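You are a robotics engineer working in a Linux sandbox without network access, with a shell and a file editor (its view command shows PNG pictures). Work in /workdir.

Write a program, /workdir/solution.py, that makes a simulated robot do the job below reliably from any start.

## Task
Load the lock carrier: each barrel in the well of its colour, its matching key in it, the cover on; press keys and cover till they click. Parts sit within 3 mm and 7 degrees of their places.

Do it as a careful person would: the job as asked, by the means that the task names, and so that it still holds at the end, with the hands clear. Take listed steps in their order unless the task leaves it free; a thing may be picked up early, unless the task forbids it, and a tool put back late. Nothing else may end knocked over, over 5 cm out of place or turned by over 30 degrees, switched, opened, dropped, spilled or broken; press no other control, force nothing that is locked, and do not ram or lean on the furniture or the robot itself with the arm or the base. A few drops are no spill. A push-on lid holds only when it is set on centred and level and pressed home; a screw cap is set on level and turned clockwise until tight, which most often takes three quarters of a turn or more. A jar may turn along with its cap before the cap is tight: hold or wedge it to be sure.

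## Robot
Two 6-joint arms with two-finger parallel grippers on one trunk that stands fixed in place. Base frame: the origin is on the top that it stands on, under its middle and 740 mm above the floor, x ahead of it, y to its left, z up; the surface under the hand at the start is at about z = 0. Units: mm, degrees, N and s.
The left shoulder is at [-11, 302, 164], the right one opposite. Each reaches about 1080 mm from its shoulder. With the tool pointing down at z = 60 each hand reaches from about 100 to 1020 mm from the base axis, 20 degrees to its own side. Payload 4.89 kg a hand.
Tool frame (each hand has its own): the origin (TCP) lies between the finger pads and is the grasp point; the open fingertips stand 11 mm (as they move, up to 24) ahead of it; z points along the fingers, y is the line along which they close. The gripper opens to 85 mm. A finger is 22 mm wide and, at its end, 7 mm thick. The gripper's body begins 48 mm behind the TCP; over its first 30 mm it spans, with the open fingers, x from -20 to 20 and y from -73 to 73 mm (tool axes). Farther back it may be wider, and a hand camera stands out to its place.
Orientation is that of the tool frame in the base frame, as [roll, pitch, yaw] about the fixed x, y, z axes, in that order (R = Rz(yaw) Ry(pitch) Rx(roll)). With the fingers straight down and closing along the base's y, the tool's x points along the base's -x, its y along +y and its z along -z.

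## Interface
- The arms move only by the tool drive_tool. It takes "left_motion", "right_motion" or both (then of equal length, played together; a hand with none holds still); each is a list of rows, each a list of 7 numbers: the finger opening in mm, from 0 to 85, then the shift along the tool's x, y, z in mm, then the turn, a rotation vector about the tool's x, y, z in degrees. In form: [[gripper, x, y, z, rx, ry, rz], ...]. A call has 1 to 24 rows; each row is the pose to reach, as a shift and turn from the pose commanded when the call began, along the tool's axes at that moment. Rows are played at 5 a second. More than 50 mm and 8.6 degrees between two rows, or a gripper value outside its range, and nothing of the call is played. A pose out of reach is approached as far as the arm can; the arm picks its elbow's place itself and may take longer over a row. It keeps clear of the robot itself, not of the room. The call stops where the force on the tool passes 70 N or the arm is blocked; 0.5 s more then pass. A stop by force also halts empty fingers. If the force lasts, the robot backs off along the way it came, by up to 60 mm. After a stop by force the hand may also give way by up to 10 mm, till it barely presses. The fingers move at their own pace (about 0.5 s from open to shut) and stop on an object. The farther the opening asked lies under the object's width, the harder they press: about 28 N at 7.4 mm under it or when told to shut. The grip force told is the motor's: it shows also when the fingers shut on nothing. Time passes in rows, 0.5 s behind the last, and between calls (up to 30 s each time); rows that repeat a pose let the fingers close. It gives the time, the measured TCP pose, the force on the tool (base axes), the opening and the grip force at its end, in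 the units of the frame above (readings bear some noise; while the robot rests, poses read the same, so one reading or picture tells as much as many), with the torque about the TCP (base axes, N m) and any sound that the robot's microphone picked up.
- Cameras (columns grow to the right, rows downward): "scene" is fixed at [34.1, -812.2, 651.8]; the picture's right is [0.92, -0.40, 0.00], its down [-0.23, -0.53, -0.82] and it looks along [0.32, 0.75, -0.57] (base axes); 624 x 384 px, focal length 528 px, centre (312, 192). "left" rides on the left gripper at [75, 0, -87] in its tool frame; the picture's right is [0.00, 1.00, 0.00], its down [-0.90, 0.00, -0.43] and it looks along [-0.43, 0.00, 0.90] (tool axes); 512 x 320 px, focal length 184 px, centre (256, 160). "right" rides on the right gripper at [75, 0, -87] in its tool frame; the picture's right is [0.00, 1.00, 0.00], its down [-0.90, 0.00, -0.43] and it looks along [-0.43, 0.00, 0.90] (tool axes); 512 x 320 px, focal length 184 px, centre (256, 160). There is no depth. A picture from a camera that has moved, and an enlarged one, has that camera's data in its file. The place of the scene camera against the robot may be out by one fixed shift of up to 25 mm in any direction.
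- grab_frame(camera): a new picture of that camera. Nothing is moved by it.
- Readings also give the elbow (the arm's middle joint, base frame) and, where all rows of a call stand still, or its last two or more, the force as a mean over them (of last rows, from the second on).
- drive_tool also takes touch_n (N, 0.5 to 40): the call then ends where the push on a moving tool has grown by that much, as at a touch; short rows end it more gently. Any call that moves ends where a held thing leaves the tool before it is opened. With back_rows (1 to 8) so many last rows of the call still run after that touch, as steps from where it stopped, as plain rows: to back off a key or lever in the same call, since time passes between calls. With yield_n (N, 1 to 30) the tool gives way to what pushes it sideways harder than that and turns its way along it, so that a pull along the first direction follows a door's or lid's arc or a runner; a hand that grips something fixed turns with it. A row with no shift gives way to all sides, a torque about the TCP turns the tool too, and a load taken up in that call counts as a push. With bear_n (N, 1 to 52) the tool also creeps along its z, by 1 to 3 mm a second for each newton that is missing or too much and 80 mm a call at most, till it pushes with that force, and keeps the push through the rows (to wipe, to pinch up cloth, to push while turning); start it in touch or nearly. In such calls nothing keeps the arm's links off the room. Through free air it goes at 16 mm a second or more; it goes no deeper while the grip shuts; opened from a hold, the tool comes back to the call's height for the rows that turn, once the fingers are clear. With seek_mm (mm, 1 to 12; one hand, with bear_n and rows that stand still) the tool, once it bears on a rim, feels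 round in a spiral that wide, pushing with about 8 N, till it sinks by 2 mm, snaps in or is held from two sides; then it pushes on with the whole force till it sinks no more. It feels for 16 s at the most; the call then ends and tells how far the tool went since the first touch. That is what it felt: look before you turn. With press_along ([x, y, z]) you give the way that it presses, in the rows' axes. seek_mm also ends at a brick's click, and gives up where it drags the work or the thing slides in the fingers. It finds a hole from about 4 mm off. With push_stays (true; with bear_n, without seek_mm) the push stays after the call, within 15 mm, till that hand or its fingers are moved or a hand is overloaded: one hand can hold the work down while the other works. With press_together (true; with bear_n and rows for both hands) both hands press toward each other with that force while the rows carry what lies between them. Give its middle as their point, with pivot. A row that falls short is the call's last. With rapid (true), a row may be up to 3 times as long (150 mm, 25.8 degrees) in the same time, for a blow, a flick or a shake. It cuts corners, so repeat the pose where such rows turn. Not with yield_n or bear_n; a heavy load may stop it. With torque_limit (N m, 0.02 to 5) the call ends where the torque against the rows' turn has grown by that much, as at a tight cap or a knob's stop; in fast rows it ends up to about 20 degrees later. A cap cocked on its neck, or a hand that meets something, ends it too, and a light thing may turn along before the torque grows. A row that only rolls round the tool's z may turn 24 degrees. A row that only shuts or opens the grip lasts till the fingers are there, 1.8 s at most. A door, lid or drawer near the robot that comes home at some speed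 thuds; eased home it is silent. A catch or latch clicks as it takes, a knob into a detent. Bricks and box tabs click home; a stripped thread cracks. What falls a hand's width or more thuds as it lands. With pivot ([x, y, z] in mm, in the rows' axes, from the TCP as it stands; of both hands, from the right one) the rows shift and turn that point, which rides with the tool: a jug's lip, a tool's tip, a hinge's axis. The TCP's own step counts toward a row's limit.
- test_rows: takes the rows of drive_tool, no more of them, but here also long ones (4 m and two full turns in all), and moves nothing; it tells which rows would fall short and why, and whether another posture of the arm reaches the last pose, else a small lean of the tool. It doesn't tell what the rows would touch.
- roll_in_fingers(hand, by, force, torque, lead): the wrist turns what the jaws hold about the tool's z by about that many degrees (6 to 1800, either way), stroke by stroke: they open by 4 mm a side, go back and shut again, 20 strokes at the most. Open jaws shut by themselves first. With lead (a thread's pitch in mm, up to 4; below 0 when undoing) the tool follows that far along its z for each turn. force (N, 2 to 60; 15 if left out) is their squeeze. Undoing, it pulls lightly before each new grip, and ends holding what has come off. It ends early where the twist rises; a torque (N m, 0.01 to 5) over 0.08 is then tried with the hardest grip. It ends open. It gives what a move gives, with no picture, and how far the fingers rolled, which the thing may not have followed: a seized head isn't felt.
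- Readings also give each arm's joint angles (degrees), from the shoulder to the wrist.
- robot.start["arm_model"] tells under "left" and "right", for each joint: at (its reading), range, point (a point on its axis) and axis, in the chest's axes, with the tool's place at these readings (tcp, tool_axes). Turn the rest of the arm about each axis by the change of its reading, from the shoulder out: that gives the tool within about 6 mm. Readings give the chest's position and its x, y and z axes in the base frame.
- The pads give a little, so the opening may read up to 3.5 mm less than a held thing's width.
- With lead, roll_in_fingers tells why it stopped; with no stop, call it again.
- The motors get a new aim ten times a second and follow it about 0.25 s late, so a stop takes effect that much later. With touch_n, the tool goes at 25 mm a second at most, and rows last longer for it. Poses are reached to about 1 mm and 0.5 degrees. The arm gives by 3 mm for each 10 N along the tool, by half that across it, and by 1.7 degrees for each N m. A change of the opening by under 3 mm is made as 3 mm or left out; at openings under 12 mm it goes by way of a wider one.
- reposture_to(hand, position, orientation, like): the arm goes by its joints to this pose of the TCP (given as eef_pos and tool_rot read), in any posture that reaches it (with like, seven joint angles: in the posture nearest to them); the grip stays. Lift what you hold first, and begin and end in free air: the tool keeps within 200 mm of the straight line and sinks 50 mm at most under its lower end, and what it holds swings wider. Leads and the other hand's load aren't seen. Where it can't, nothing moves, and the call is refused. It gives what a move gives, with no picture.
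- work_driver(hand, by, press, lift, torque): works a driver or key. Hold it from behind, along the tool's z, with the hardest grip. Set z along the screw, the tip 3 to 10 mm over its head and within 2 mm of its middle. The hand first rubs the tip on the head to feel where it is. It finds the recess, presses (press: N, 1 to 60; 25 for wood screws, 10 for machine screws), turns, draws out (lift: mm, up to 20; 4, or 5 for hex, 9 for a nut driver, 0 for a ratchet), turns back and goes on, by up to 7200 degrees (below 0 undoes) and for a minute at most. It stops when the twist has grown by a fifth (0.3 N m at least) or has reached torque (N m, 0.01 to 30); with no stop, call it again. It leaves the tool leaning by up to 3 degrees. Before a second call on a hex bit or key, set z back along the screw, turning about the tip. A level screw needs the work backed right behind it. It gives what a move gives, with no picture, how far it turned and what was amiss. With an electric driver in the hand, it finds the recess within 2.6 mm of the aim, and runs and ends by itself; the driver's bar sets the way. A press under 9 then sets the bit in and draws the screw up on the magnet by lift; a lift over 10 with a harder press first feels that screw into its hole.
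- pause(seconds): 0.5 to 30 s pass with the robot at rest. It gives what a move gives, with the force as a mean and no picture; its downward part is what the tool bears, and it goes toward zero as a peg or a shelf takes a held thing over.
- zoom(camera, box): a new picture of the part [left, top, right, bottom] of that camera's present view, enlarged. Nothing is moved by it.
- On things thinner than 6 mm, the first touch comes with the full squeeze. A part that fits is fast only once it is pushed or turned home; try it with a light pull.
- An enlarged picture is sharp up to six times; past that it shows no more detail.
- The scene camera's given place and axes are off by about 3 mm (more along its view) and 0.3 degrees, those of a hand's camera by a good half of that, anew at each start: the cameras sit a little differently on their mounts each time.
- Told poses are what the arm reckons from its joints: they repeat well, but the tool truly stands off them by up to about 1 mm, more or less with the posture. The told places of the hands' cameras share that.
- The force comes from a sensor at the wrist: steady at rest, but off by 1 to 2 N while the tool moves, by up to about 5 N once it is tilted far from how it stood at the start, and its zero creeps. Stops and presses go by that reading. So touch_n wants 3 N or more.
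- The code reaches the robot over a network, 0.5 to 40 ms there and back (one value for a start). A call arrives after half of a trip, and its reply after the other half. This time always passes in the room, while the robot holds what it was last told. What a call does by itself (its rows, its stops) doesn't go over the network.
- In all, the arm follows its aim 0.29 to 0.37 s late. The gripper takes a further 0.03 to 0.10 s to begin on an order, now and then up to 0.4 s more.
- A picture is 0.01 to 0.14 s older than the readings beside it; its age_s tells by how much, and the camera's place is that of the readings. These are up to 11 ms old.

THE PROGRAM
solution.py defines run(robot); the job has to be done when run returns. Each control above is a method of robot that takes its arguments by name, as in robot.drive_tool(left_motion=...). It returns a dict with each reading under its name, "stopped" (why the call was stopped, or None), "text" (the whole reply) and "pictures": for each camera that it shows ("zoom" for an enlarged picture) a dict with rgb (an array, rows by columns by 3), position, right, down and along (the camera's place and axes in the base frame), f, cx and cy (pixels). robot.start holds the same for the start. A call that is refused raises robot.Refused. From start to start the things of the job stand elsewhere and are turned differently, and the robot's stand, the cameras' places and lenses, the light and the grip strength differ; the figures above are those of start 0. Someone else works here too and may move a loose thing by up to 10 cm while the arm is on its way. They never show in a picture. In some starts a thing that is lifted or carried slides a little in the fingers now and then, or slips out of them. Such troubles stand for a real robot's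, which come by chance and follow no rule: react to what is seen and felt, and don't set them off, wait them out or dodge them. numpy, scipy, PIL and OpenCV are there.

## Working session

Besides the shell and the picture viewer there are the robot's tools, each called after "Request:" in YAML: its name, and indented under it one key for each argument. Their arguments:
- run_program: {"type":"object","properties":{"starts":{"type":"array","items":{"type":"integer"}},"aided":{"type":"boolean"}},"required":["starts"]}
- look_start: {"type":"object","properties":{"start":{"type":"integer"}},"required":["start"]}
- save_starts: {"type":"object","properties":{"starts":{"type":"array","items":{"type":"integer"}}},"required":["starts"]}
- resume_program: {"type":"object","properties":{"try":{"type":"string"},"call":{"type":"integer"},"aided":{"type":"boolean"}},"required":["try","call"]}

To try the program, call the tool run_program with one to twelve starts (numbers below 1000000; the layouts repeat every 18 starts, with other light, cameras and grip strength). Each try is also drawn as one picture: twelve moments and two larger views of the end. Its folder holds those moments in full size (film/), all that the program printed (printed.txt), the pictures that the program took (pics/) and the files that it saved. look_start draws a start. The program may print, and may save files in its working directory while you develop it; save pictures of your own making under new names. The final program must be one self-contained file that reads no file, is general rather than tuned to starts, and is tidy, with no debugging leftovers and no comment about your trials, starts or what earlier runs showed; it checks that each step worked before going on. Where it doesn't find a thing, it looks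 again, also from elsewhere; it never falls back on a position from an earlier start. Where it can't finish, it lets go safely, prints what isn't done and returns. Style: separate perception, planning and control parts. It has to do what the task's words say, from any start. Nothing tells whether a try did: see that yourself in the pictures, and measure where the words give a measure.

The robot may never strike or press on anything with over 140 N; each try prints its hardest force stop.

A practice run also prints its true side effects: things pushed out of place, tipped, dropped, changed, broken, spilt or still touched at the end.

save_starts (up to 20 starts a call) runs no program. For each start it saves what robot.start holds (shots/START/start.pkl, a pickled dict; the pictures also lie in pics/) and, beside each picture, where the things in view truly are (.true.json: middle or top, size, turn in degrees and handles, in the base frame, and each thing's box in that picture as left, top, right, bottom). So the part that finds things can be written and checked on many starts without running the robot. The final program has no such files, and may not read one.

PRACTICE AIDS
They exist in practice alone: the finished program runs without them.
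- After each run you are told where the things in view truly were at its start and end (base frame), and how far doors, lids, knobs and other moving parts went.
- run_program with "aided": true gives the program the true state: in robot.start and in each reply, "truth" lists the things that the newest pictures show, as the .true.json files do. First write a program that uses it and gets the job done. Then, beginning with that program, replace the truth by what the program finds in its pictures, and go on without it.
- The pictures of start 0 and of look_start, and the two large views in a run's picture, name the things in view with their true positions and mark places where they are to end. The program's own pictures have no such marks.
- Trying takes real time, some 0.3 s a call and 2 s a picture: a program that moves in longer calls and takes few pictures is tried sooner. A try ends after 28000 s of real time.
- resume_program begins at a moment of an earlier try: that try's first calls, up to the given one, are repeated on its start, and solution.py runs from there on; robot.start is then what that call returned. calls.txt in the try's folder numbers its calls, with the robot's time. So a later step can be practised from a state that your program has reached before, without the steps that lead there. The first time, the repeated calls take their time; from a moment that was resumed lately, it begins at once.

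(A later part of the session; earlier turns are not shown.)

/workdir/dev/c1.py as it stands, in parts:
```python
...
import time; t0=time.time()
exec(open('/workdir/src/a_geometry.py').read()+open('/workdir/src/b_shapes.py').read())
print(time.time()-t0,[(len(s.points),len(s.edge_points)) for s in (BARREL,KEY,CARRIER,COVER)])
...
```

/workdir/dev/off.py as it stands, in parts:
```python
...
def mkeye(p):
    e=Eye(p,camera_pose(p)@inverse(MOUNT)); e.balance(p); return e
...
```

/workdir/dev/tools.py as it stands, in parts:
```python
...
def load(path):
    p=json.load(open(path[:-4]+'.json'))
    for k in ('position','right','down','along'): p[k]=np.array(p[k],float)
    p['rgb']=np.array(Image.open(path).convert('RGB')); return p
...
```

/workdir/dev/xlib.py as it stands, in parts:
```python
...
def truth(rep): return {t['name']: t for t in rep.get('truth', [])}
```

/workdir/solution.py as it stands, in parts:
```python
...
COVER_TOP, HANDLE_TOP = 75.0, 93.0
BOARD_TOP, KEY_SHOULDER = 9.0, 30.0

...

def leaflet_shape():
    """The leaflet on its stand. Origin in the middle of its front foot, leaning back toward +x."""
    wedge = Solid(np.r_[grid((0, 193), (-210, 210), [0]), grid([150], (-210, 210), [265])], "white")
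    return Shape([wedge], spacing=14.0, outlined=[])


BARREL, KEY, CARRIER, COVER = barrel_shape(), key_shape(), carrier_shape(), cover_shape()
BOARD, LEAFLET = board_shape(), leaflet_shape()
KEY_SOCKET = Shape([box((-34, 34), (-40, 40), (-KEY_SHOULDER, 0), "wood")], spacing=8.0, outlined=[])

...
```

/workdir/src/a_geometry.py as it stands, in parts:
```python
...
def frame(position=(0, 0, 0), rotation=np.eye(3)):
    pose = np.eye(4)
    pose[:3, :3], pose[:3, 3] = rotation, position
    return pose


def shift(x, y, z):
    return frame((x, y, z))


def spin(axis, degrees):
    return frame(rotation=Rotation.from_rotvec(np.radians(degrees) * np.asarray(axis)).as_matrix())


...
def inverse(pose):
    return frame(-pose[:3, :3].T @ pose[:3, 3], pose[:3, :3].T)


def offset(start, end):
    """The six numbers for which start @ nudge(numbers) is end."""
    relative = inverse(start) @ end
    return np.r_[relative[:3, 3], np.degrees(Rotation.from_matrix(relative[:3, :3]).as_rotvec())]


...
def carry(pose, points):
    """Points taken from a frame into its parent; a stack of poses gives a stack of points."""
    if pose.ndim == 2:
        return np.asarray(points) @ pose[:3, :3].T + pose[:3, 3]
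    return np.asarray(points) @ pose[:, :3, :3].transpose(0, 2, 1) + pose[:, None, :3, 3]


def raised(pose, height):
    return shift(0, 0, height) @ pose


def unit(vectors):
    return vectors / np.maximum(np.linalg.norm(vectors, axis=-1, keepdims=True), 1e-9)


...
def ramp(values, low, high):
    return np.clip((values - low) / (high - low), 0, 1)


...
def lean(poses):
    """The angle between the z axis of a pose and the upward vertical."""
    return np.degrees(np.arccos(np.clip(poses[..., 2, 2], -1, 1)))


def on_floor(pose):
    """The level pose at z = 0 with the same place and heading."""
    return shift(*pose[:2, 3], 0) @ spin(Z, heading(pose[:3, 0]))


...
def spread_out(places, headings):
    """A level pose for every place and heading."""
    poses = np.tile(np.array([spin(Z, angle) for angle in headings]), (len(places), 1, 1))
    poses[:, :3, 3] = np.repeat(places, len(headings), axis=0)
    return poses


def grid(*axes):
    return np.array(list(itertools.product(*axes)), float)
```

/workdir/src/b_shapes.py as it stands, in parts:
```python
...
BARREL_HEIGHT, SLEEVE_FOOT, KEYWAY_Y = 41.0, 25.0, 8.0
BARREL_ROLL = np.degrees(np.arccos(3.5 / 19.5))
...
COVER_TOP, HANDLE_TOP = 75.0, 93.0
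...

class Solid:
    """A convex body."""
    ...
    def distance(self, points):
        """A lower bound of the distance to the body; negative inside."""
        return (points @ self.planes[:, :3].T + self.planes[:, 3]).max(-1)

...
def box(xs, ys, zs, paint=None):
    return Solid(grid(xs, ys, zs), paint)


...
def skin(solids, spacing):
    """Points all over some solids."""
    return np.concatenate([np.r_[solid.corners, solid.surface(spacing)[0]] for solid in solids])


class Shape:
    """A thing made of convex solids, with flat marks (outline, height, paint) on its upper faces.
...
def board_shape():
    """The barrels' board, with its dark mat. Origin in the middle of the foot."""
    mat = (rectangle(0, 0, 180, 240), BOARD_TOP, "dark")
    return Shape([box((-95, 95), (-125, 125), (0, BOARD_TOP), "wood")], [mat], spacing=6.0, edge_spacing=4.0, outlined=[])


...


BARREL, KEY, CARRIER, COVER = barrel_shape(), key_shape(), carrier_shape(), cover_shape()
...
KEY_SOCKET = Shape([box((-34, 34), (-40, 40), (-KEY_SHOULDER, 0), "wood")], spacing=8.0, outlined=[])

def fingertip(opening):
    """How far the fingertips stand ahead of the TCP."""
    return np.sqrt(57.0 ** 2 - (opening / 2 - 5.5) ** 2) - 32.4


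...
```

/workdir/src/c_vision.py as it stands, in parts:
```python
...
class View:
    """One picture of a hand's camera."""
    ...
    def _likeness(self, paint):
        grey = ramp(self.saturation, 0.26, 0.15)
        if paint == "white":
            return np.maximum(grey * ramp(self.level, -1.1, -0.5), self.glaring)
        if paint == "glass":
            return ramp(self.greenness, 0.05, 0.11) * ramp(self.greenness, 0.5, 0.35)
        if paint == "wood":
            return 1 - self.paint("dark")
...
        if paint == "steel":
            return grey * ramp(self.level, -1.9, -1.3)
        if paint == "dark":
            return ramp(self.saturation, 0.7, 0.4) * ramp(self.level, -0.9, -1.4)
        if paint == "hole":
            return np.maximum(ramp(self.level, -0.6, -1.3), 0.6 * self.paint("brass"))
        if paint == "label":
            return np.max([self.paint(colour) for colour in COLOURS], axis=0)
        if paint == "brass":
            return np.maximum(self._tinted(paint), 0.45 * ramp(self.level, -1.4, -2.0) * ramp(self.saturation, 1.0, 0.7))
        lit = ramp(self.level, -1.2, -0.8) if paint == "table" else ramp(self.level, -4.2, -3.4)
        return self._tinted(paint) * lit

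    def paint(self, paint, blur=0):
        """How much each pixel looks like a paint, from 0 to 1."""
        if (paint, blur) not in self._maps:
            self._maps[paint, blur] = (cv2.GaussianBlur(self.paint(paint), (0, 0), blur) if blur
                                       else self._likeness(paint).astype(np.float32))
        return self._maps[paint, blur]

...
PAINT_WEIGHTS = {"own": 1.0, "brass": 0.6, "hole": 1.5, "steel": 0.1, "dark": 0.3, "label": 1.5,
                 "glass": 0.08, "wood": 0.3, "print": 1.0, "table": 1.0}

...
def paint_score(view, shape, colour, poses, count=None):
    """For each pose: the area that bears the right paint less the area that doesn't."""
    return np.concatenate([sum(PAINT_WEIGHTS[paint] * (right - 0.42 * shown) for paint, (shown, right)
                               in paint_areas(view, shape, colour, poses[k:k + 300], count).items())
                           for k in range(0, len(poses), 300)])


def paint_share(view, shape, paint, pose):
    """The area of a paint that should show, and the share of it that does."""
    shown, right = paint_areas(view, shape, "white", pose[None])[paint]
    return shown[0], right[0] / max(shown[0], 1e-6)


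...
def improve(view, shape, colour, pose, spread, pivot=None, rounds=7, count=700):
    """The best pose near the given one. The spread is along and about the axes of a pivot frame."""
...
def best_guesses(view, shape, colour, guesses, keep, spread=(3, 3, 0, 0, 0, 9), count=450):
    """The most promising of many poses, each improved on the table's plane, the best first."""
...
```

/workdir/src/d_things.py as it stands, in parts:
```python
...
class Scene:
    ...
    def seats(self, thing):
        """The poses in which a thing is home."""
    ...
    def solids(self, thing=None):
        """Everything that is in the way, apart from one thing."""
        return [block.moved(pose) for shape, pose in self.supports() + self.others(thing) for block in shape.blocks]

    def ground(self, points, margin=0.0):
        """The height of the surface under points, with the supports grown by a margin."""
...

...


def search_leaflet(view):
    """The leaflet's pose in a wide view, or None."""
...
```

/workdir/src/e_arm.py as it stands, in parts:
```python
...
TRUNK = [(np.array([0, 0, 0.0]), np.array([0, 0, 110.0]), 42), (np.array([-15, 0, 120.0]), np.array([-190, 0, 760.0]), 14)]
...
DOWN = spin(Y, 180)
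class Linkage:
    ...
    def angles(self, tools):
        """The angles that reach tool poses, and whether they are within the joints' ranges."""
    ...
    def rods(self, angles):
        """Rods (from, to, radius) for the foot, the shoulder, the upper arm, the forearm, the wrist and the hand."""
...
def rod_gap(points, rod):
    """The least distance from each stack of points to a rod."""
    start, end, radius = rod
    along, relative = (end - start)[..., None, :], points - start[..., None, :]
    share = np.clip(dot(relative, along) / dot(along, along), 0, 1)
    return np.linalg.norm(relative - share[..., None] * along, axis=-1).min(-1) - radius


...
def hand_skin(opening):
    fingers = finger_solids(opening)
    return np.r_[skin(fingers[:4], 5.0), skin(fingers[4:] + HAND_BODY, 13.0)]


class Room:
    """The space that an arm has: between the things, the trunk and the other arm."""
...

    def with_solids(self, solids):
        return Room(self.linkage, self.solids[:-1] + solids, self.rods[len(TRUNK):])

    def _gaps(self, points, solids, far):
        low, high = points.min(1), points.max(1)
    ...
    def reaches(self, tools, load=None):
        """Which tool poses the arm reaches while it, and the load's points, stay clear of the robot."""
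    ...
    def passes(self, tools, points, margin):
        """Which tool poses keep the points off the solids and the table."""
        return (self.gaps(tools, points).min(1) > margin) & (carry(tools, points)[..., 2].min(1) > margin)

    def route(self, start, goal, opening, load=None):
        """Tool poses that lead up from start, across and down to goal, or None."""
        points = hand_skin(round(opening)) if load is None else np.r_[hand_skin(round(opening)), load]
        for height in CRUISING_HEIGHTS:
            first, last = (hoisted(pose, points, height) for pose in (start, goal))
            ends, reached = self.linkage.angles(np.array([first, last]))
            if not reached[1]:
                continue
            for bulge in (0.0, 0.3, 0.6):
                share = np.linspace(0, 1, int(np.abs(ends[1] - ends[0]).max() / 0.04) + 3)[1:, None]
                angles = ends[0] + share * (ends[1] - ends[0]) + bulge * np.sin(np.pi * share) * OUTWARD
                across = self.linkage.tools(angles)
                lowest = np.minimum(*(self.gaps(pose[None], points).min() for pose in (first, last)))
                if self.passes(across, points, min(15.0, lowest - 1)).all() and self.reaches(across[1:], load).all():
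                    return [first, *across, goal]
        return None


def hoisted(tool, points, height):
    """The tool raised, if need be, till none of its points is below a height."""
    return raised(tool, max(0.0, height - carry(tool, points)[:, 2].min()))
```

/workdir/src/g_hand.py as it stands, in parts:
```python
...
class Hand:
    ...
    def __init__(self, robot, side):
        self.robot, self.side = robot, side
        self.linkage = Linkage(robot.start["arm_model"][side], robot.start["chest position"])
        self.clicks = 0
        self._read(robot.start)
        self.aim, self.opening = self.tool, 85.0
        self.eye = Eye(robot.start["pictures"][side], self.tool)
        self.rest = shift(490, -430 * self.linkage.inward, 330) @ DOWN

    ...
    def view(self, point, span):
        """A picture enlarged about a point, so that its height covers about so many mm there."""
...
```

View /workdir/pics/m4.png

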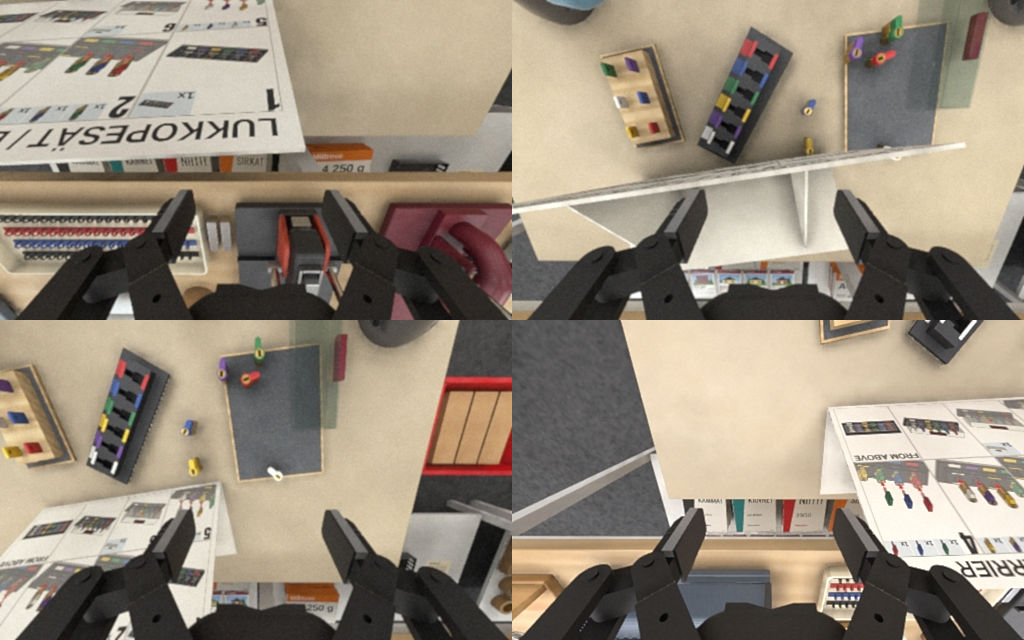

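```bash
cd /workdir; python - <<'E'
p='src/b_shapes.py'; s=open(p).read()
a=s.index('def leaflet_shape():'); b=s.index('BARREL, KEY, CARRIER, COVER =')
s=s[:a]+'''def leaflet_sheet(height):
    """The leaflet on its stand, up to a height. Origin in the middle of its front foot, leaning back toward +x."""
    back = height * np.tan(np.radians(30))
    return Solid(np.r_[grid((0, 35), (-210, 210), [0]), grid((back, back + 35), (-210, 210), [height])], "print")


'''+s[b:]
s=s.replace("BOARD, LEAFLET = board_shape(), leaflet_shape()\n",'''BOARD = board_shape()
LEAFLET = Shape([leaflet_sheet(LEAFLET_TOP)], spacing=10.0, outlined=[])
LEAFLET_FOOT = Shape([leaflet_sheet(35), box((-30, 30), (-260, 260), (-1, 0), "table")], spacing=5.0, outlined=[])
''')
s=s.replace("BOARD_TOP, KEY_SHOULDER = 9.0, 30.0","BOARD_TOP, KEY_SHOULDER, LEAFLET_TOP = 9.0, 30.0, 265.0")
open(p,'w').write(s)
p='src/c_vision.py'; s=open(p).read()
s=s.replace('''        if paint == "steel":''','''        if paint == "print":
            return ramp(self.saturation, 0.26, 0.15) * ramp(self.level, -1.5, -1.0) * 0.5 + 0.5 * (1 - self.paint("table"))
        if paint == "steel":''')
s=s.replace('"wood": 0.3, "white": 1.0}','"wood": 0.3, "print": 1.0, "table": 1.0}')
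open(p,'w').write(s)
p='src/d_things.py'; s=open(p).read()
a=s.index('def search_leaflet')
s=s[:a]+'''def leaflet_shows(view, pose):
    """Whether the leaflet's foot is seen at a pose; None where too little of that is in view."""
    (area, printed), (_, bare) = (paint_share(view, LEAFLET_FOOT, paint, pose) for paint in ("print", "table"))
    return None if area < 4000 else printed > 0.72 and bare > 0.6


def search_leaflet(view):
    """The leaflet's pose in a wide view, or None."""
    guesses = spread_out(grid(np.arange(340, 620, 14), np.arange(-360, 300, 40), [0]), range(-42, 43, 7))
    pose = best_guesses(view, LEAFLET_FOOT, None, guesses, 3, (6, 25, 0, 0, 0, 3), count=900)[0]
    pose = improve(view, LEAFLET_FOOT, None, pose, (2, 12, 0, 0, 0, 1), count=None)
    return on_floor(pose) if leaflet_shows(view, pose) else None
'''
open(p,'w').write(s)
E
cat > dev/t5.py <<'E'
exec(open('/workdir/dev/off.py').read())
for run in sorted(glob.glob('/workdir/runs/01[23]_*')):
    J=json.load(open(run+'/truth.json')); T=J['T']; fs=[f for f in sorted(glob.glob(run+'/pics/*.png')) if '/000_' not in f]
    ps=[(s,load(f)) for (s,tag),f in zip(J['log'],fs) if tag=='wide']
    tl=T['lock carrier leaflet']; P=shift(*tl['centre'][:2],0)@spin(Z,tl['yaw']+90)@shift(-96.5,0,0); out=[]; t0=time.time()
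    for s,p in ps:
        v=View(mkeye(p),p,85); l=search_leaflet(v)
        out.append((None if l is None else offset(P,l)[[0,1,5]].round().tolist(),np.round([*paint_share(v,LEAFLET_FOOT,'print',P),paint_share(v,LEAFLET_FOOT,'table',P)[1]],2).tolist()))
    print(run[-2:],out,round(time.time()-t0,1))
E
python dev/t5.py
```

```text
36 [([0.0, -2.0, -1.0], [17989.83, 0.84, 0.96]), ([-0.0, 0.0, -1.0], [12786.47, 0.84, 0.96]), ([-1.0, -0.0, 0.0], [15459.71, 0.84, 0.96])] 3.7
38 [([4.0, -11.0, -1.0], [18116.44, 0.83, 0.98]), ([3.0, -2.0, -1.0], [16194.75, 0.81, 0.93]), ([-3.0, -3.0, 0.0], [14934.62, 0.85, 0.93])] 3.6
41 [([-3.0, -6.0, -0.0], [16904.59, 0.89, 0.97]), ([-3.0, 3.0, -1.0], [18226.97, 0.85, 0.94]), ([-1.0, -1.0, -0.0], [17284.0, 0.86, 0.95])] 3.5
43 [([-0.0, 2.0, -2.0], [17924.9, 0.85, 0.9]), ([-1.0, 6.0, -2.0], [13968.35, 0.88, 0.91]), ([-2.0, -149.0, -1.0], [17623.59, 0.85, 0.89])] 3.6
47 [([-39.0, -11.0, 2.0], [20080.54, 0.99, 0.18]), ([2.0, -1.0, -0.0], [18861.39, 0.83, 0.92]), ([2.0, -2.0, -0.0], [21689.49, 0.84, 0.91])] 3.7
50 [([0.0, -88.0, -0.0], [17969.01, 0.86, 0.91]), ([-0.0, 1.0, -1.0], [17455.7, 0.85, 0.87]), ([-1.0, -3.0, 1.0], [14916.28, 0.88, 0.91])] 3.6
52 [([2.0, 3.0, -0.0], [18062.5, 0.81, 0.97]), ([2.0, 12.0, 1.0], [15201.96, 0.85, 0.97]), ([-2.0, 2.0, 1.0], [18895.4, 0.86, 0.94])] 3.7
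53 [([2.0, 3.0, -1.0], [19700.23, 0.8, 0.98]), ([2.0, 21.0, -1.0], [15539.48, 0.85, 0.98]), ([-4.0, -64.0, 4.0], [17721.8, 0.84, 0.95])] 3.7
```

```bash
cd /workdir; cat dev/x5.py | head -70; cut -c1-200 runs/010_start0/printed.txt | sed -E 's/ q \[.*//' | head -60
```

```text
def run(robot):
    L = Arm(robot, 'left'); R = Arm(robot, 'right')
    T = truth(robot.start)
    C = T['lock carrier']; print(C)
    cy = C['yaw']; cp = np.array(C['centre'], float) * [1, 1, 0]
    def log(a, rep, tag):
        s = a.side
        print(tag, 't', rep['t'], 'loc', (Rz(-cy) @ (a.p - cp)).round(1), 'f', rep[s + '_force'], 'w', a.w, '|', (rep['stopped'] or '')[:150], '|', [l for l in rep['text'].split('\n') if 'sound' in l.lower()], rep.get('sound'))
    def rel(a, d, n=1, hold=0, **kw):
        rows = [[a.grip, *(np.array(d, float) * k / n).tolist(), 0, 0, 0] for k in range(1, n + 1)]
        rows += [rows[-1]] * hold
        rep = a.upd(robot.drive_tool(**{a.side + '_motion': rows}, **kw))
        log(a, rep, str(d) + str(kw))
        return rep
    def wrap(a): return (a + 90) % 180 - 90
    for i, (col, off) in enumerate([('red', (0, 0)), ('blue', (1.2, 0)), ('green', (0, 1.2)), ('yellow', (-1, -1))]):
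        B = T[col + ' lock barrel']; by = B['yaw']; bp = np.array(B['centre'], float)
        ty = wrap(by + 90)
        p = bp + Rz(by) @ [0, 8, 0]; p[2] = 50 - 13 + 24.5
        L.go(p + [0, 0, 70], down(ty), grip=36)
        L.go(p, down(ty), hold=1); L.go(grip=0, hold=3); L.show(col)
        L.go(p + [0, 0, 80], down(ty))
        ty2 = ty + ((cy - by + 180) % 360 - 180)
        q = cp + Rz(cy) @ [-90 + 36 * i + off[0], 8 + off[1], 0]; q[2] = 34 + 28 + 24.5 + 5
        L.go(q + [0, 0, 50], down(ty2)); L.go(q, down(ty2), hold=1); L.show()
        zoom_at(L, q - [0, 0, 45], 3)
        rep = rel(L, [0, 0, 40], 10, touch_n=4)
        if L.p[2] > 80:
            rep = rel(L, [0, 0, 0], hold=2, bear_n=8, seek_mm=3)
            print(rep['text'][-600:])
            rep = rel(L, [0, 0, 30], 10, touch_n=8)
        rep = rel(L, [0, 0, 0], hold=3, bear_n=15)
        zoom_at(L, q - [0, 0, 45], 3)
        L.go(grip=26, hold=2)
        L.go(L.p + [0, 0, 80], down(ty2))
        print(truth(robot.grab_frame(camera='left')).get(col + ' lock barrel'))
    L.go([350, 250, 250], down(0))
    for i, (col, off) in enumerate([('red', (0, 0)), ('blue', (1.2, 0)), ('green', (0, 1.2))]):
        K = T[col + ' door key']; ky = K['yaw']; p = np.array(K['centre'], float); p[2] = 64
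        ty = wrap(ky + 90)
        R.go(p + [0, 0, 70], down(ty), grip=25)
        R.go(p, down(ty), hold=1); R.go(grip=0, hold=3); R.show(col)
        R.go(p + [0, 0, 80], down(ty))
        ty2 = wrap(cy + 90)
        q = cp + Rz(cy) @ [-90 + 36 * i + off[0], 8 + off[1], 0]; q[2] = 58 + 20 + 34
        R.go(q + [0, 0, 50], down(ty2)); R.go(q, down(ty2), hold=1)
        rep = rel(R, [0, 0, 40], 10, touch_n=4)
        zoom_at(R, q - [0, 0, 45], 3)
        for f in (8, 14, 20, 28, 36):
            rep = rel(R, [0, 0, 0], hold=6, bear_n=f)
        print(rep['text'][-600:])
        zoom_at(R, q - [0, 0, 45], 3)
        R.go(grip=22, hold=2)
        R.go(R.p + [0, 0, 80], down(ty2))
        print(truth(robot.grab_frame(camera='right')).get(col + ' door key'))
[[-30.8  10.   87.2  97.2  -0.  -30.9]] [ True] [30.8, 10.0, 0.0, 87.2, 97.2, 90.0, 30.9] 5.684341886080802e-14
[[-23.8 -10.1 106.3  96.3   0.  -23.8]] [ True] [-23.8, -10.1, 0.0, 106.4, 96.4, 89.9, -23.8] 1.1368683772161603e-13
```

```bash
cd /workdir; cut -c1-230 runs/008_start0/printed.txt | sed -E 's/ q \[.*//' | grep -v "^$" | head -64
```

```text
{'name': 'lock carrier', 'centre': [277.0, -73.0, 17.0], 'size': [250.0, 90.0, 34.0], 'yaw': 134.0, 'tilt': 0, 'foot_top_z': [0.0, 34.0]}
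red left t 5.2 p [213.0, 123.0, 61.6] r [179.9, -0.2, 144.0] f [-0.4, -0.5, 0.7] tq [0.07, -0.04, 0.01] w 16.8 gf 27.3
 left t 10.5 p [333.8, -143.2, 91.0] r [-180.0, 0.2, -135.7] f [0.4, -0.4, -0.9] tq [0.04, 0.05, 0.01] w 16.8 gf 27.9
[0, 0, 40]{'touch_n': 4} t 12.7 loc [-89.6   7.8  68.4] f [0.7, -0.2, 0.2] w 16.8 | stopped in row 8 (left hand): the force on the tool changed by as much as was asked; the commanded pose now lies on the row's line, as far along a
[0, 0, 0]{'bear_n': 15} t 14.1 loc [-89.7   7.8  68.3] f [-1.8, 3.6, 14.1] w 16.8 |  | [] None
{'name': 'red lock barrel', 'centre': [340.0, -137.0, 37.0], 'size': [17.0, 33.0, 41.0], 'yaw': 135.0, 'tilt': 0, 'foot_top_z': [16.0, 57.0]}
blue left t 23.2 p [209.5, 174.8, 61.8] r [-179.9, 0.0, 145.0] f [0.2, -0.2, 0.6] tq [0.04, 0.03, 0.01] w 16.8 gf 27.8
 left t 28.2 p [308.2, -116.0, 92.3] r [-179.9, 0.1, -135.9] f [-0.5, 0.6, 0.2] tq [-0.12, -0.08, 0.01] w 16.8 gf 28.1
[0, 0, 40]{'touch_n': 4} t 30.4 loc [-53.2   7.5  68.4] f [0.0, 0.3, 0.7] w 16.8 | stopped in row 8 (left hand): the force on the tool changed by as much as was asked; the commanded pose now lies on the row's line, as far along as
[0, 0, 0]{'bear_n': 15} t 31.9 loc [-53.3   7.6  68.4] f [-2.3, 3.6, 14.9] w 16.8 |  | [] None
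{'name': 'blue lock barrel', 'centre': [314.0, -111.0, 37.0], 'size': [17.0, 33.0, 41.0], 'yaw': 134.0, 'tilt': 0, 'foot_top_z': [16.0, 57.0]}
green left t 41.9 p [352.4, 79.2, 62.1] r [-179.7, -0.4, 111.0] f [-0.2, 0.7, 1.4] tq [-0.09, 0.03, 0.02] w 16.8 gf 27.2
 left t 46.6 p [283.5, -91.7, 91.5] r [-179.8, -0.2, 44.3] f [0.5, -0.2, -0.6] tq [0.02, 0.06, 0.01] w 16.8 gf 27.8
[0, 0, 40]{'touch_n': 4} t 48.8 loc [-18.    8.3  68.9] f [0.3, 0.0, 0.6] w 16.8 | stopped in row 8 (left hand): the force on the tool changed by as much as was asked; the commanded pose now lies on the row's line, as far along as
[0, 0, 0]{'bear_n': 15} t 50.2 loc [-18.    8.3  68.9] f [-2.1, 3.8, 15.3] w 16.8 |  | [] None
{'name': 'green lock barrel', 'centre': [289.0, -86.0, 37.0], 'size': [17.0, 33.0, 41.0], 'yaw': 133.0, 'tilt': 0, 'foot_top_z': [16.0, 57.0]}
yellow left t 58.8 p [258.5, 216.6, 62.0] r [179.9, -0.4, 117.1] f [0.1, 1.0, 0.0] tq [-0.17, 0.02, 0.01] w 16.8 gf 27.8
 left t 63.8 p [260.1, -65.4, 91.6] r [-179.9, 0.0, 44.2] f [-0.5, -0.1, -0.7] tq [-0.01, -0.08, 0.01] w 16.8 gf 27.3
[0, 0, 40]{'touch_n': 4} t 65.0 loc [17.4  6.6 85.4] f [-1.0, 0.1, -1.2] w 16.8 | stopped in row 4 (left hand): the force on the tool changed by as much as was asked; the commanded pose now lies on the row's line, as far along as 
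[0, 0, 0]{'bear_n': 8, 'seek_mm': 3} t 68.2 loc [18.1  6.8 68.8] f [0.1, -0.1, 1.8] w 16.8 | stopped in row 3 (left hand): it sank and bears again, or is held from two sides; the commanded pose is now the measured one | [] None
right_force: [-0.1, -0.2, 0.4]
right_mean force: [-0.07, 0.0, 0.3]
right_ft_torque: [0.02, -0.01, 0.01]
right_gripper_width: 85.2
right_grasp_force: 0.1
right_joint angles: [-23.8, -10.1, 0.0, 106.3, 96.4, 89.9, -23.8]
right_elbow: [-5.2, -383.9, 582.0]
left joints allow a turn about the tool's z of: [90.0, -250.0]
the left tool went since the first touch: [-0.5, 0.4, -16.3]
chest position: [0.0, 0.1, 163.8]
chest axes: [[1.0, 0.0, 0.0], [0.0, 1.0, 0.0], [0.0, 0.0, 1.0]]
stopped in row 3 (left hand): it sank and bears again, or is held from two sides; the commanded pose is now the measured one
[0, 0, 30]{'touch_n': 8} t 69.2 loc [18.1  6.8 68.8] f [0.0, 0.0, 1.5] w 16.8 | stopped in row 3 (left hand): the force on the tool changed by as much as was asked; the commanded pose now lies on the row's line, as far along as th
[0, 0, 0]{'bear_n': 15} t 70.7 loc [17.9  6.7 68.8] f [-1.9, 3.3, 14.3] w 16.8 |  | [] None
{'name': 'yellow lock barrel', 'centre': [265.0, -60.0, 37.0], 'size': [17.0, 33.0, 41.0], 'yaw': 135.0, 'tilt': 0, 'foot_top_z': [16.0, 57.0]}
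red right t 83.5 p [307.8, -249.6, 63.9] r [179.9, 0.0, -167.1] f [-0.2, -0.4, -0.1] tq [0.05, -0.02, 0.01] w 6.8 gf 27.9
[0, 0, 40]{'touch_n': 4} t 89.1 loc [-90.1   7.9  95.9] f [0.1, 0.0, -1.0] w 6.8 | stopped in row 6 (right hand): the force on the tool changed by as much as was asked; the commanded pose now lies on the row's line, as far along a
[0, 0, 0]{'bear_n': 8} t 91.2 loc [-90.3   7.5  91.9] f [-2.7, 0.0, 6.3] w 6.8 |  | [] None
[0, 0, 0]{'bear_n': 14} t 93.2 loc [-90.5   7.6  91.9] f [-4.1, 1.0, 13.6] w 6.8 |  | [] None
[0, 0, 0]{'bear_n': 20} t 95.3 loc [-90.6   7.4  91.8] f [-5.2, 0.7, 19.5] w 6.8 |  | [] None
[0, 0, 0]{'bear_n': 28} t 97.4 loc [-90.6   7.2  91.8] f [-7.6, -0.5, 30.4] w 6.8 |  | [] None
[0, 0, 0]{'bear_n': 36} t 99.4 loc [-90.8   6.8  91.7] f [-8.5, -1.2, 35.8] w 6.8 |  | [] None
t_joint angles: [7.1, -24.6, 0.0, 123.1, 98.3, 90.2, 6.9]
left_elbow: [-117.0, 435.0, 550.2]
right_eef_pos: [335.2, -143.0, 91.7]
right_tool_rot: [179.8, 0.1, -135.9]
right_force: [-8.5, -1.2, 35.8]
right_mean force: [-8.56, -1.19, 35.2]
right_ft_torque: [-0.09, 0.19, 0.01]
right_gripper_width: 6.8
right_grasp_force: 27.9
right_joint angles: [24.9, -4.3, 0.0, 134.8, 130.5, 89.7, -19.2]
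right_elbow: [28.1, -427.0, 587.9]
right joints allow a turn about the tool's z of: [190.0, -150.0]
chest position: [0.0, 0.1, 163.8]
chest axes: [[1.0, 0.0, 0.0004], [0.0, 1.0, -0.0002], [-0.0004, 0.0002, 1.0]]
{'name': 'red door key', 'centre': [335.0, -143.0, 59.0], 'size': [7.0, 22.0, 44.0], 'yaw': -46.0, 'tilt': 0, 'foot_top_z': [37.0, 81.0]}
blue right t 107.2 p [252.8, -263.5, 64.1] r [-179.9, 0.1, -167.0] f [0.0, 0.3, 0.3] tq [-0.01, 0.0, 0.01] w 7.2 gf 28.1
[0, 0, 40]{'touch_n': 4} t 112.7 loc [-53.6   7.8  96.7] f [0.3, 0.1, -0.6] w 6.8 | stopped in row 6 (right hand): the force on the tool changed by as much as was asked; the commanded pose now lies on the row's line, as far along 
[0, 0, 0]{'bear_n': 8} t 114.8 loc [-53.4   7.9  91.9] f [-1.2, -1.8, 7.2] w 6.8 |  | [] None
[0, 0, 0]{'bear_n': 14} t 116.9 loc [-53.7   7.9  91.8] f [-1.7, 0.3, 11.9] w 6.8 |  | [] None
[0, 0, 0]{'bear_n': 20} t 118.9 loc [-53.6   7.4  91.8] f [-3.9, -2.7, 20.0] w 6.8 |  | [] None
[0, 0, 0]{'bear_n': 28} t 121.0 loc [-53.9   7.4  91.5] f [-4.9, -2.2, 27.9] w 6.8 |  | [] None
[0, 0, 0]{'bear_n': 36} t 123.0 loc [-54.1   7.3  91.5] f [-6.8, -3.6, 36.3] w 6.8 |  | [] None
```

```bash
cd /workdir; python - <<'E'
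p='src/d_things.py'; s=open(p).read()
s=s.replace('''    pose = improve(view, LEAFLET_FOOT, None, pose, (2, 12, 0, 0, 0, 1), count=None)
''','''    slid = np.array([pose @ shift(0, y, 0) for y in range(-240, 241, 8)])
    pose = improve(view, LEAFLET_FOOT, None, slid[paint_score(view, LEAFLET_FOOT, None, slid).argmax()],
                   (2, 6, 0, 0, 0, 1), count=None)
''')
open(p,'w').write(s)
p='src/e_arm.py'; s=open(p).read()
s=s.replace('''            if not reached[1]:
                continue
''','''            lowest = self.gaps(np.array([first, last]), points).min()
            if not reached[1] or lowest < 1.5:
                continue
''').replace('''                lowest = np.minimum(*(self.gaps(pose[None], points).min() for pose in (first, last)))
''','')
s=s.replace('''    def with_solids(self, solids):
        return Room(self.linkage, self.solids[:-1] + solids, self.rods[len(TRUNK):])

''','')
s=s.replace('''        start, end, radius = rod''','''        start, end, radius = rod''')
open(p,'w').write(s)
E
cat > src/f_plan.py <<'E'


# ======================================================================================
# Planning: grasps
# ======================================================================================

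# A way to hold a thing, in its own frame: the line along which the fingers close, the middle between
# the pads, the width, points of the two faces, the lowest z for the fingertips, and a cost.
Pinch = namedtuple("Pinch", "axis middle width faces lowest cost")
# Tool poses in the frame of a thing that hold it by one pinch, and their costs.
Grasps = namedtuple("Grasps", "width tools costs")

REACH_PAST, FLOOR_GAP = 7.0, 1.2
TAKING_PLAY, LEAVING_PLAY = 14.0, 7.0
LOOK_BACK = 75.0


def barrel_pinch(angle, height, lowest, cost):
    axis = carry(spin(Z, angle), X)
    ends = [max(KEYWAY_Y * Y + 8.5 * outward, -11.5 * Y + 5 * outward, key=outward.dot) for outward in (axis, -axis)]
    faces = [end + np.outer(np.arange(BARREL_HEIGHT), Z) for end in ends]
    return Pinch(axis, np.mean(ends, axis=0) + height * Z, axis @ (ends[0] - ends[1]), faces, lowest, cost)


def flat_pinch(axis, middle, width, breadth, height, lowest, cost):
    face = (np.outer(np.linspace(-breadth, breadth, 9) / 2, np.cross(Z, axis))[:, None]
            + np.outer(np.linspace(-height, height, 13) / 2, Z)).reshape(-1, 3) + middle
    return Pinch(axis, np.array(middle, float), width, [face + axis * width / 2, face - axis * width / 2], lowest, cost)


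PINCHES = {
    "barrel": [barrel_pinch(0, 32, 24.5, 0), barrel_pinch(90, 32, 24.5, 3), barrel_pinch(0, 24, 6, 2),
               barrel_pinch(BARREL_ROLL, 24, 6, 3), barrel_pinch(-BARREL_ROLL, 24, 6, 3)],
    "key": [flat_pinch(X, (0, 0, 13), 7, 18, 18, 5, 0), flat_pinch(Y, (0, 0, 13), 22, 3, 18, 2, 3)],
    "cover": [flat_pinch(Y, (0, 0, 84), 14, 20, 12, COVER_TOP + 1.5, 0), flat_pinch(X, (0, 0, 84), 70, 8, 12, COVER_TOP + 1.5, 3)]}
# How far the tool may lean against a thing's own axis to put it home.
HOMING_LEAN = {"barrel": 31, "key": 61, "cover": 16}


def opening_for(width, play):
    return min(85, round(width + play))


def hold(tool, pinch):
    """The length (mm) over which the pads touch, on the side where it is shorter."""
    lengths = []
    for face in pinch.faces:
        across, _, along = carry(inverse(tool), face).T
        touched = (np.abs(across) < 10.5) & (np.abs(along - fingertip(pinch.width) + 19) < 18.5)
        lengths.append(np.hypot(np.ptp(across[touched]), np.ptp(along[touched])) if touched.any() else 0.0)
    return min(lengths)


def grasps_of(thing, pose, pinch):
    """The grasps from above that a pinch gives on a thing at a pose."""
    tip, foot = fingertip(pinch.width), carry(pose, thing.shape.corners)[:, 2].min()
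    tips = grid((-11, 11), (-pinch.width / 2 - 7.5, pinch.width / 2 + 7.5), [tip])
    open_hand = hand_skin(opening_for(pinch.width, TAKING_PLAY))
    tools, costs = [], []
    for axis, tilt in itertools.product((pinch.axis, -pinch.axis), range(-180, 180, 15)):
        tool = frame(pinch.middle, np.c_[np.cross(Z, axis), axis, -Z]) @ spin(Y, tilt) @ shift(0, 0, REACH_PAST - tip)
        if lean(pose @ tool) < 100:
            continue
        tool = inverse(pose) @ hoisted(pose @ hoisted(tool, tips, pinch.lowest), tips, foot + FLOOR_GAP)
        length = hold(tool, pinch)
        if length > 2.5 and min(solid.distance(carry(tool, open_hand)).min() for solid in thing.shape.blocks) > 0.5:
            tools.append(tool)
            costs.append(pinch.cost + 20 / length)
    return Grasps(pinch.width, np.reshape(tools, (-1, 4, 4)), np.array(costs))


def stance_costs(room, tools, width, opening, margin):
    """What it costs to take or leave a thing at tool poses; infinite where the arm can't."""
    sight = unit(carry(tools, [(75, 0, -87)])[:, 0] - tools[:, :3, 3])
    costs = (180 - lean(tools)) / 20 + np.maximum(np.degrees(np.arccos(sight[:, 2])) - 55, 0) / 6
    for poses in (tools, tools @ shift(0, 0, -LOOK_BACK), raised(tools, 90)):
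        live = np.flatnonzero(np.isfinite(costs))
        costs[live[~room.reaches(poses[live])]] = np.inf
    stances = [(tools @ shift(0, 0, -back), opening) for back in (0, 15, 40, LOOK_BACK)]
    for poses, gap in stances + [(raised(tools, up), round(width)) for up in (0, 20, 50)]:
        live = np.flatnonzero(np.isfinite(costs))
        gaps = room.gaps(raised(poses[live], 2.5), hand_skin(gap))
        free = (gaps.min(1) > margin) & (carry(poses[live], hand_skin(gap))[..., 2].min(1) > 0)
        costs[live] += np.where(free, (np.maximum(12 - gaps, 0) ** 2).sum(1) / 90, np.inf)
    return costs


# ======================================================================================
# Planning: moves
# ======================================================================================

# A hand takes a thing by a grasp (the tool in the thing's frame) and brings it to a goal: home, or a spot on the table.
Move = namedtuple("Move", "cost hand width grasp goal home")


def travel_costs(linkage, first, second):
    return 0.4 * np.abs(linkage.angles(first)[0] - linkage.angles(second)[0]).max(1)


class Planner:
    """Chooses the hand, the grasp and the goal for the next move of a thing."""

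    def __init__(self, scene, hands):
        self.scene, self.hands = scene, hands

    def room(self, hand, thing=None):
        """The space of a hand while the other rests, without the thing that it handles."""
        other, = (other for other in self.hands if other is not hand)
        return Room(hand.linkage, self.scene.solids(thing), other.linkage.rods(other.linkage.angles(other.rest[None])[0]))

    def viewpoints(self, hand, point, distance, slant):
        """Tool poses whose camera sees a point from a distance, the nearest at hand first.

        The slant is the angle between the line of sight and the tool's z axis.
        """
        room, camera = self.room(hand), hand.eye.mount[:3, 3] + distance * carry(spin(Y, -slant), Z)
        tools = np.array([frame(point) @ spin(Z, yaw) @ DOWN @ spin(Y, pitch) @ frame(-camera)
                          for yaw in range(0, 360, 15) for pitch in (10, 25, -5)])
        tools = tools[room.reaches(tools)]
        tools = tools[room.passes(tools, hand_skin(85), 18.0)]
        return tools[np.argsort(travel_costs(hand.linkage, tools, hand.tool[None]) + np.abs(170 - lean(tools)) / 40)]

    def picks(self, thing, pose):
        """For each hand and pinch: the grasps that the hand can take on a thing at a pose."""
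        options = [grasps_of(thing, pose, pinch) for pinch in PINCHES[thing.kind.name]]
        picks = []
        for hand in self.hands:
            room = self.room(hand, thing)
            for width, tools, costs in options:
                costs = costs + stance_costs(room, pose @ tools, width, opening_for(width, TAKING_PLAY), 3.0)
                costs += travel_costs(hand.linkage, pose @ tools, hand.tool[None]) + (0.0 if hand.working else 2.0)
                picks.append((hand, room, Grasps(width, tools[np.isfinite(costs)], costs[np.isfinite(costs)])))
        return picks

    def moves(self, thing, pose, picks, goals, home):
        """The moves of a thing from a pose to any of the goals, the cheapest first."""
        moves = []
        for hand, room, (width, grasps, costs) in picks:
            for grasp, cost in zip(grasps, costs):
                if home and lean(grasp) < 180 - HOMING_LEAN[thing.kind.name]:
                    continue
                tools = goals @ grasp
                totals = cost + stance_costs(room, tools, width, opening_for(width, LEAVING_PLAY), 1.0 if home else 5.0)
                totals += travel_costs(hand.linkage, tools, (pose @ grasp)[None])
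                if not home:
                    totals += np.linalg.norm(goals[:, :2, 3] - pose[:2, 3], axis=1) / 150
                moves += [Move(total, hand, width, grasp, goal, home) for total, goal in zip(totals, goals) if total < np.inf]
        return sorted(moves, key=lambda move: move.cost)

    def spots(self, thing, rest, count=90):
        """Poses of a thing on open, level ground, spread over the middle of the table."""
        shape, scene = thing.shape, self.scene
        poses = spread_out(grid(np.arange(210, 451, 30), np.arange(-390, 391, 30), [0]), range(0, 360, 30)) @ rest
        points = carry(poses, shape.skin[::5])
        heights = scene.ground(points, 12).max(1)
        core = 0.7 * points + 0.3 * points.mean(1, keepdims=True)
        poses[:, 2, 3] += heights
        poses = poses[(heights <= BOARD_TOP) & (scene.ground(core, -8).min(1) == heights)]
        tall = Room(None, [solid for solid in scene.solids(thing) if solid.high[2] > BOARD_TOP + 2], [])
        poses = poses[tall.gaps(poses, shape.skin[::5], 40.0).min(1) > 30]
        order = np.linalg.norm(poses[:, :2, 3] - (320, 0), axis=1) + np.random.default_rng(2).uniform(0, 400, len(poses))
        return poses[np.argsort(order)[:count]]

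    def home_move(self, thing, pose, picks):
        return next(iter(self.moves(thing, pose, picks, self.scene.seats(thing), True)), None)

    def plan(self, thing):
        """The next move of a thing: home if that can be, else to a spot where it can be taken anew; or None."""
        picks = self.picks(thing, thing.pose)
        direct = self.home_move(thing, thing.pose, picks)
        if direct:
            return direct
        for k, rest in enumerate(thing.kind.rests[:2]):
            for move in self.moves(thing, thing.pose, picks, self.spots(thing, rest), False)[:25]:
                if k > 0 or self.home_move(thing, move.goal, self.picks(thing, move.goal)):
                    return move
        return None
E
python - <<'E'
p='/workdir/src/g_hand.py'; s=open(p).read()
s=s.replace("        self.clicks = 0\n","        self.clicks, self.working = 0, side == \"left\"\n")
open(p,'w').write(s)
E
python - <<'E'
import json,glob
# gather the truth of each layout from all saved files
import collections
L=collections.defaultdict(dict)
for f in glob.glob('/workdir/shots/*/pics/*.true.json'):
    for t in json.load(open(f))['things']: L[int(f.split('/')[3])%18][t['name']]=t
for f in glob.glob('/workdir/runs/01[23]_*/truth.json'):
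    k=int(f.split('start')[1].split('/')[0])%18
    for n,t in json.load(open(f))['T'].items(): L[k].setdefault(n,t)
json.dump(L,open('/workdir/dev/layouts.json','w'))
for k in sorted(L): print(k,len([n for n in L[k] if 'lock barrel' in n]),len([n for n in L[k] if 'door key' in n]),[n for n in ('lock carrier','clear carrier cover','barrel board','lock carrier leaflet') if n not in L[k]],[(n,t['centre'],t['yaw'],t['tilt']) for n,t in L[k].items() if t['tilt'] and ('barrel' in n or 'cover' in n)])
E
```

```text
Traceback (most recent call last):
  File "<stdin>", line 11, in <module>
KeyError: 'tilt'
```

```bash
cd /workdir; python - <<'E'
import json
L=json.load(open('/workdir/dev/layouts.json'))
for k in sorted(L,key=int): 
    l=L[k]; print(k,len([n for n in l if 'lock barrel' in n]),len([n for n in l if 'door key' in n]),[n for n in ('lock carrier','clear carrier cover','barrel board','lock carrier leaflet') if n not in l],[(n[:6],t['centre'],t['yaw'],t['tilt']) for n,t in l.items() if t.get('tilt') and ('barrel' in n or 'cover' in n)])
E
```

```text
0 6 6 [] [('clear ', [422.0, 253.0, 37.0], 15.0, 90)]
1 6 5 ['barrel board', 'lock carrier leaflet'] [('clear ', [318.0, 297.0, 37.0], 27.0, 90)]
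2 6 6 [] [('yellow', [467.0, 163.0, 16.0], -83.0, 90)]
3 5 6 [] [('clear ', [193.0, 215.0, 37.0], -14.0, 90)]
4 6 6 ['barrel board'] [('yellow', [439.0, 51.0, 7.0], -11.0, 90), ('clear ', [364.0, 227.0, 37.0], -3.0, 90)]
5 6 6 [] [('blue l', [265.0, 114.0, 7.0], 11.0, 90), ('clear ', [382.0, 311.0, 37.0], 169.0, 90), ('purple', [122.0, 158.0, 7.0], -101.0, 90)]
6 4 5 ['barrel board'] [('red lo', [169.0, 103.0, 7.0], -60.0, 90), ('clear ', [264.0, 226.0, 37.0], 16.0, 90)]
7 6 6 [] [('blue l', [459.0, 27.0, 7.0], 71.0, 90), ('white ', [276.0, 15.0, 7.0], 7.0, 90), ('clear ', [328.0, 196.0, 37.0], -12.0, 90)]
8 5 6 ['barrel board', 'lock carrier leaflet'] [('clear ', [384.0, 321.0, 37.0], -178.0, 90)]
9 6 6 ['barrel board'] [('red lo', [180.0, 31.0, 7.0], -68.0, 90), ('yellow', [279.0, 26.0, 7.0], -28.0, 90), ('clear ', [309.0, 234.0, 37.0], -9.0, 90)]
10 6 6 [] []
11 6 6 [] [('clear ', [168.0, 276.0, 37.0], -176.0, 90)]
12 6 4 ['barrel board'] [('clear ', [290.0, 242.0, 37.0], 178.0, 90)]
13 6 6 ['barrel board'] [('clear ', [302.0, 219.0, 37.0], -11.0, 90)]
14 6 6 [] [('blue l', [166.0, 149.0, 7.0], -94.0, 90), ('purple', [165.0, 83.0, 7.0], -85.0, 90), ('clear ', [339.0, 228.0, 37.0], -163.0, 90)]
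15 6 6 ['barrel board', 'lock carrier leaflet'] [('red lo', [171.0, 185.0, 7.0], -90.0, 90), ('yellow', [347.0, 107.0, 7.0], 7.0, 90), ('clear ', [287.0, 332.0, 37.0], 0.0, 90)]
16 6 6 [] [('blue l', [386.0, 17.0, 7.0], -40.0, 90), ('purple', [174.0, 142.0, 7.0], -90.0, 90), ('clear ', [304.0, 216.0, 37.0], 6.0, 90)]
17 6 6 [] [('yellow', [159.0, 182.0, 7.0], -51.0, 90), ('purple', [231.0, 18.0, 7.0], 20.0, 90), ('clear ', [407.0, 212.0, 37.0], 175.0, 90)]
```

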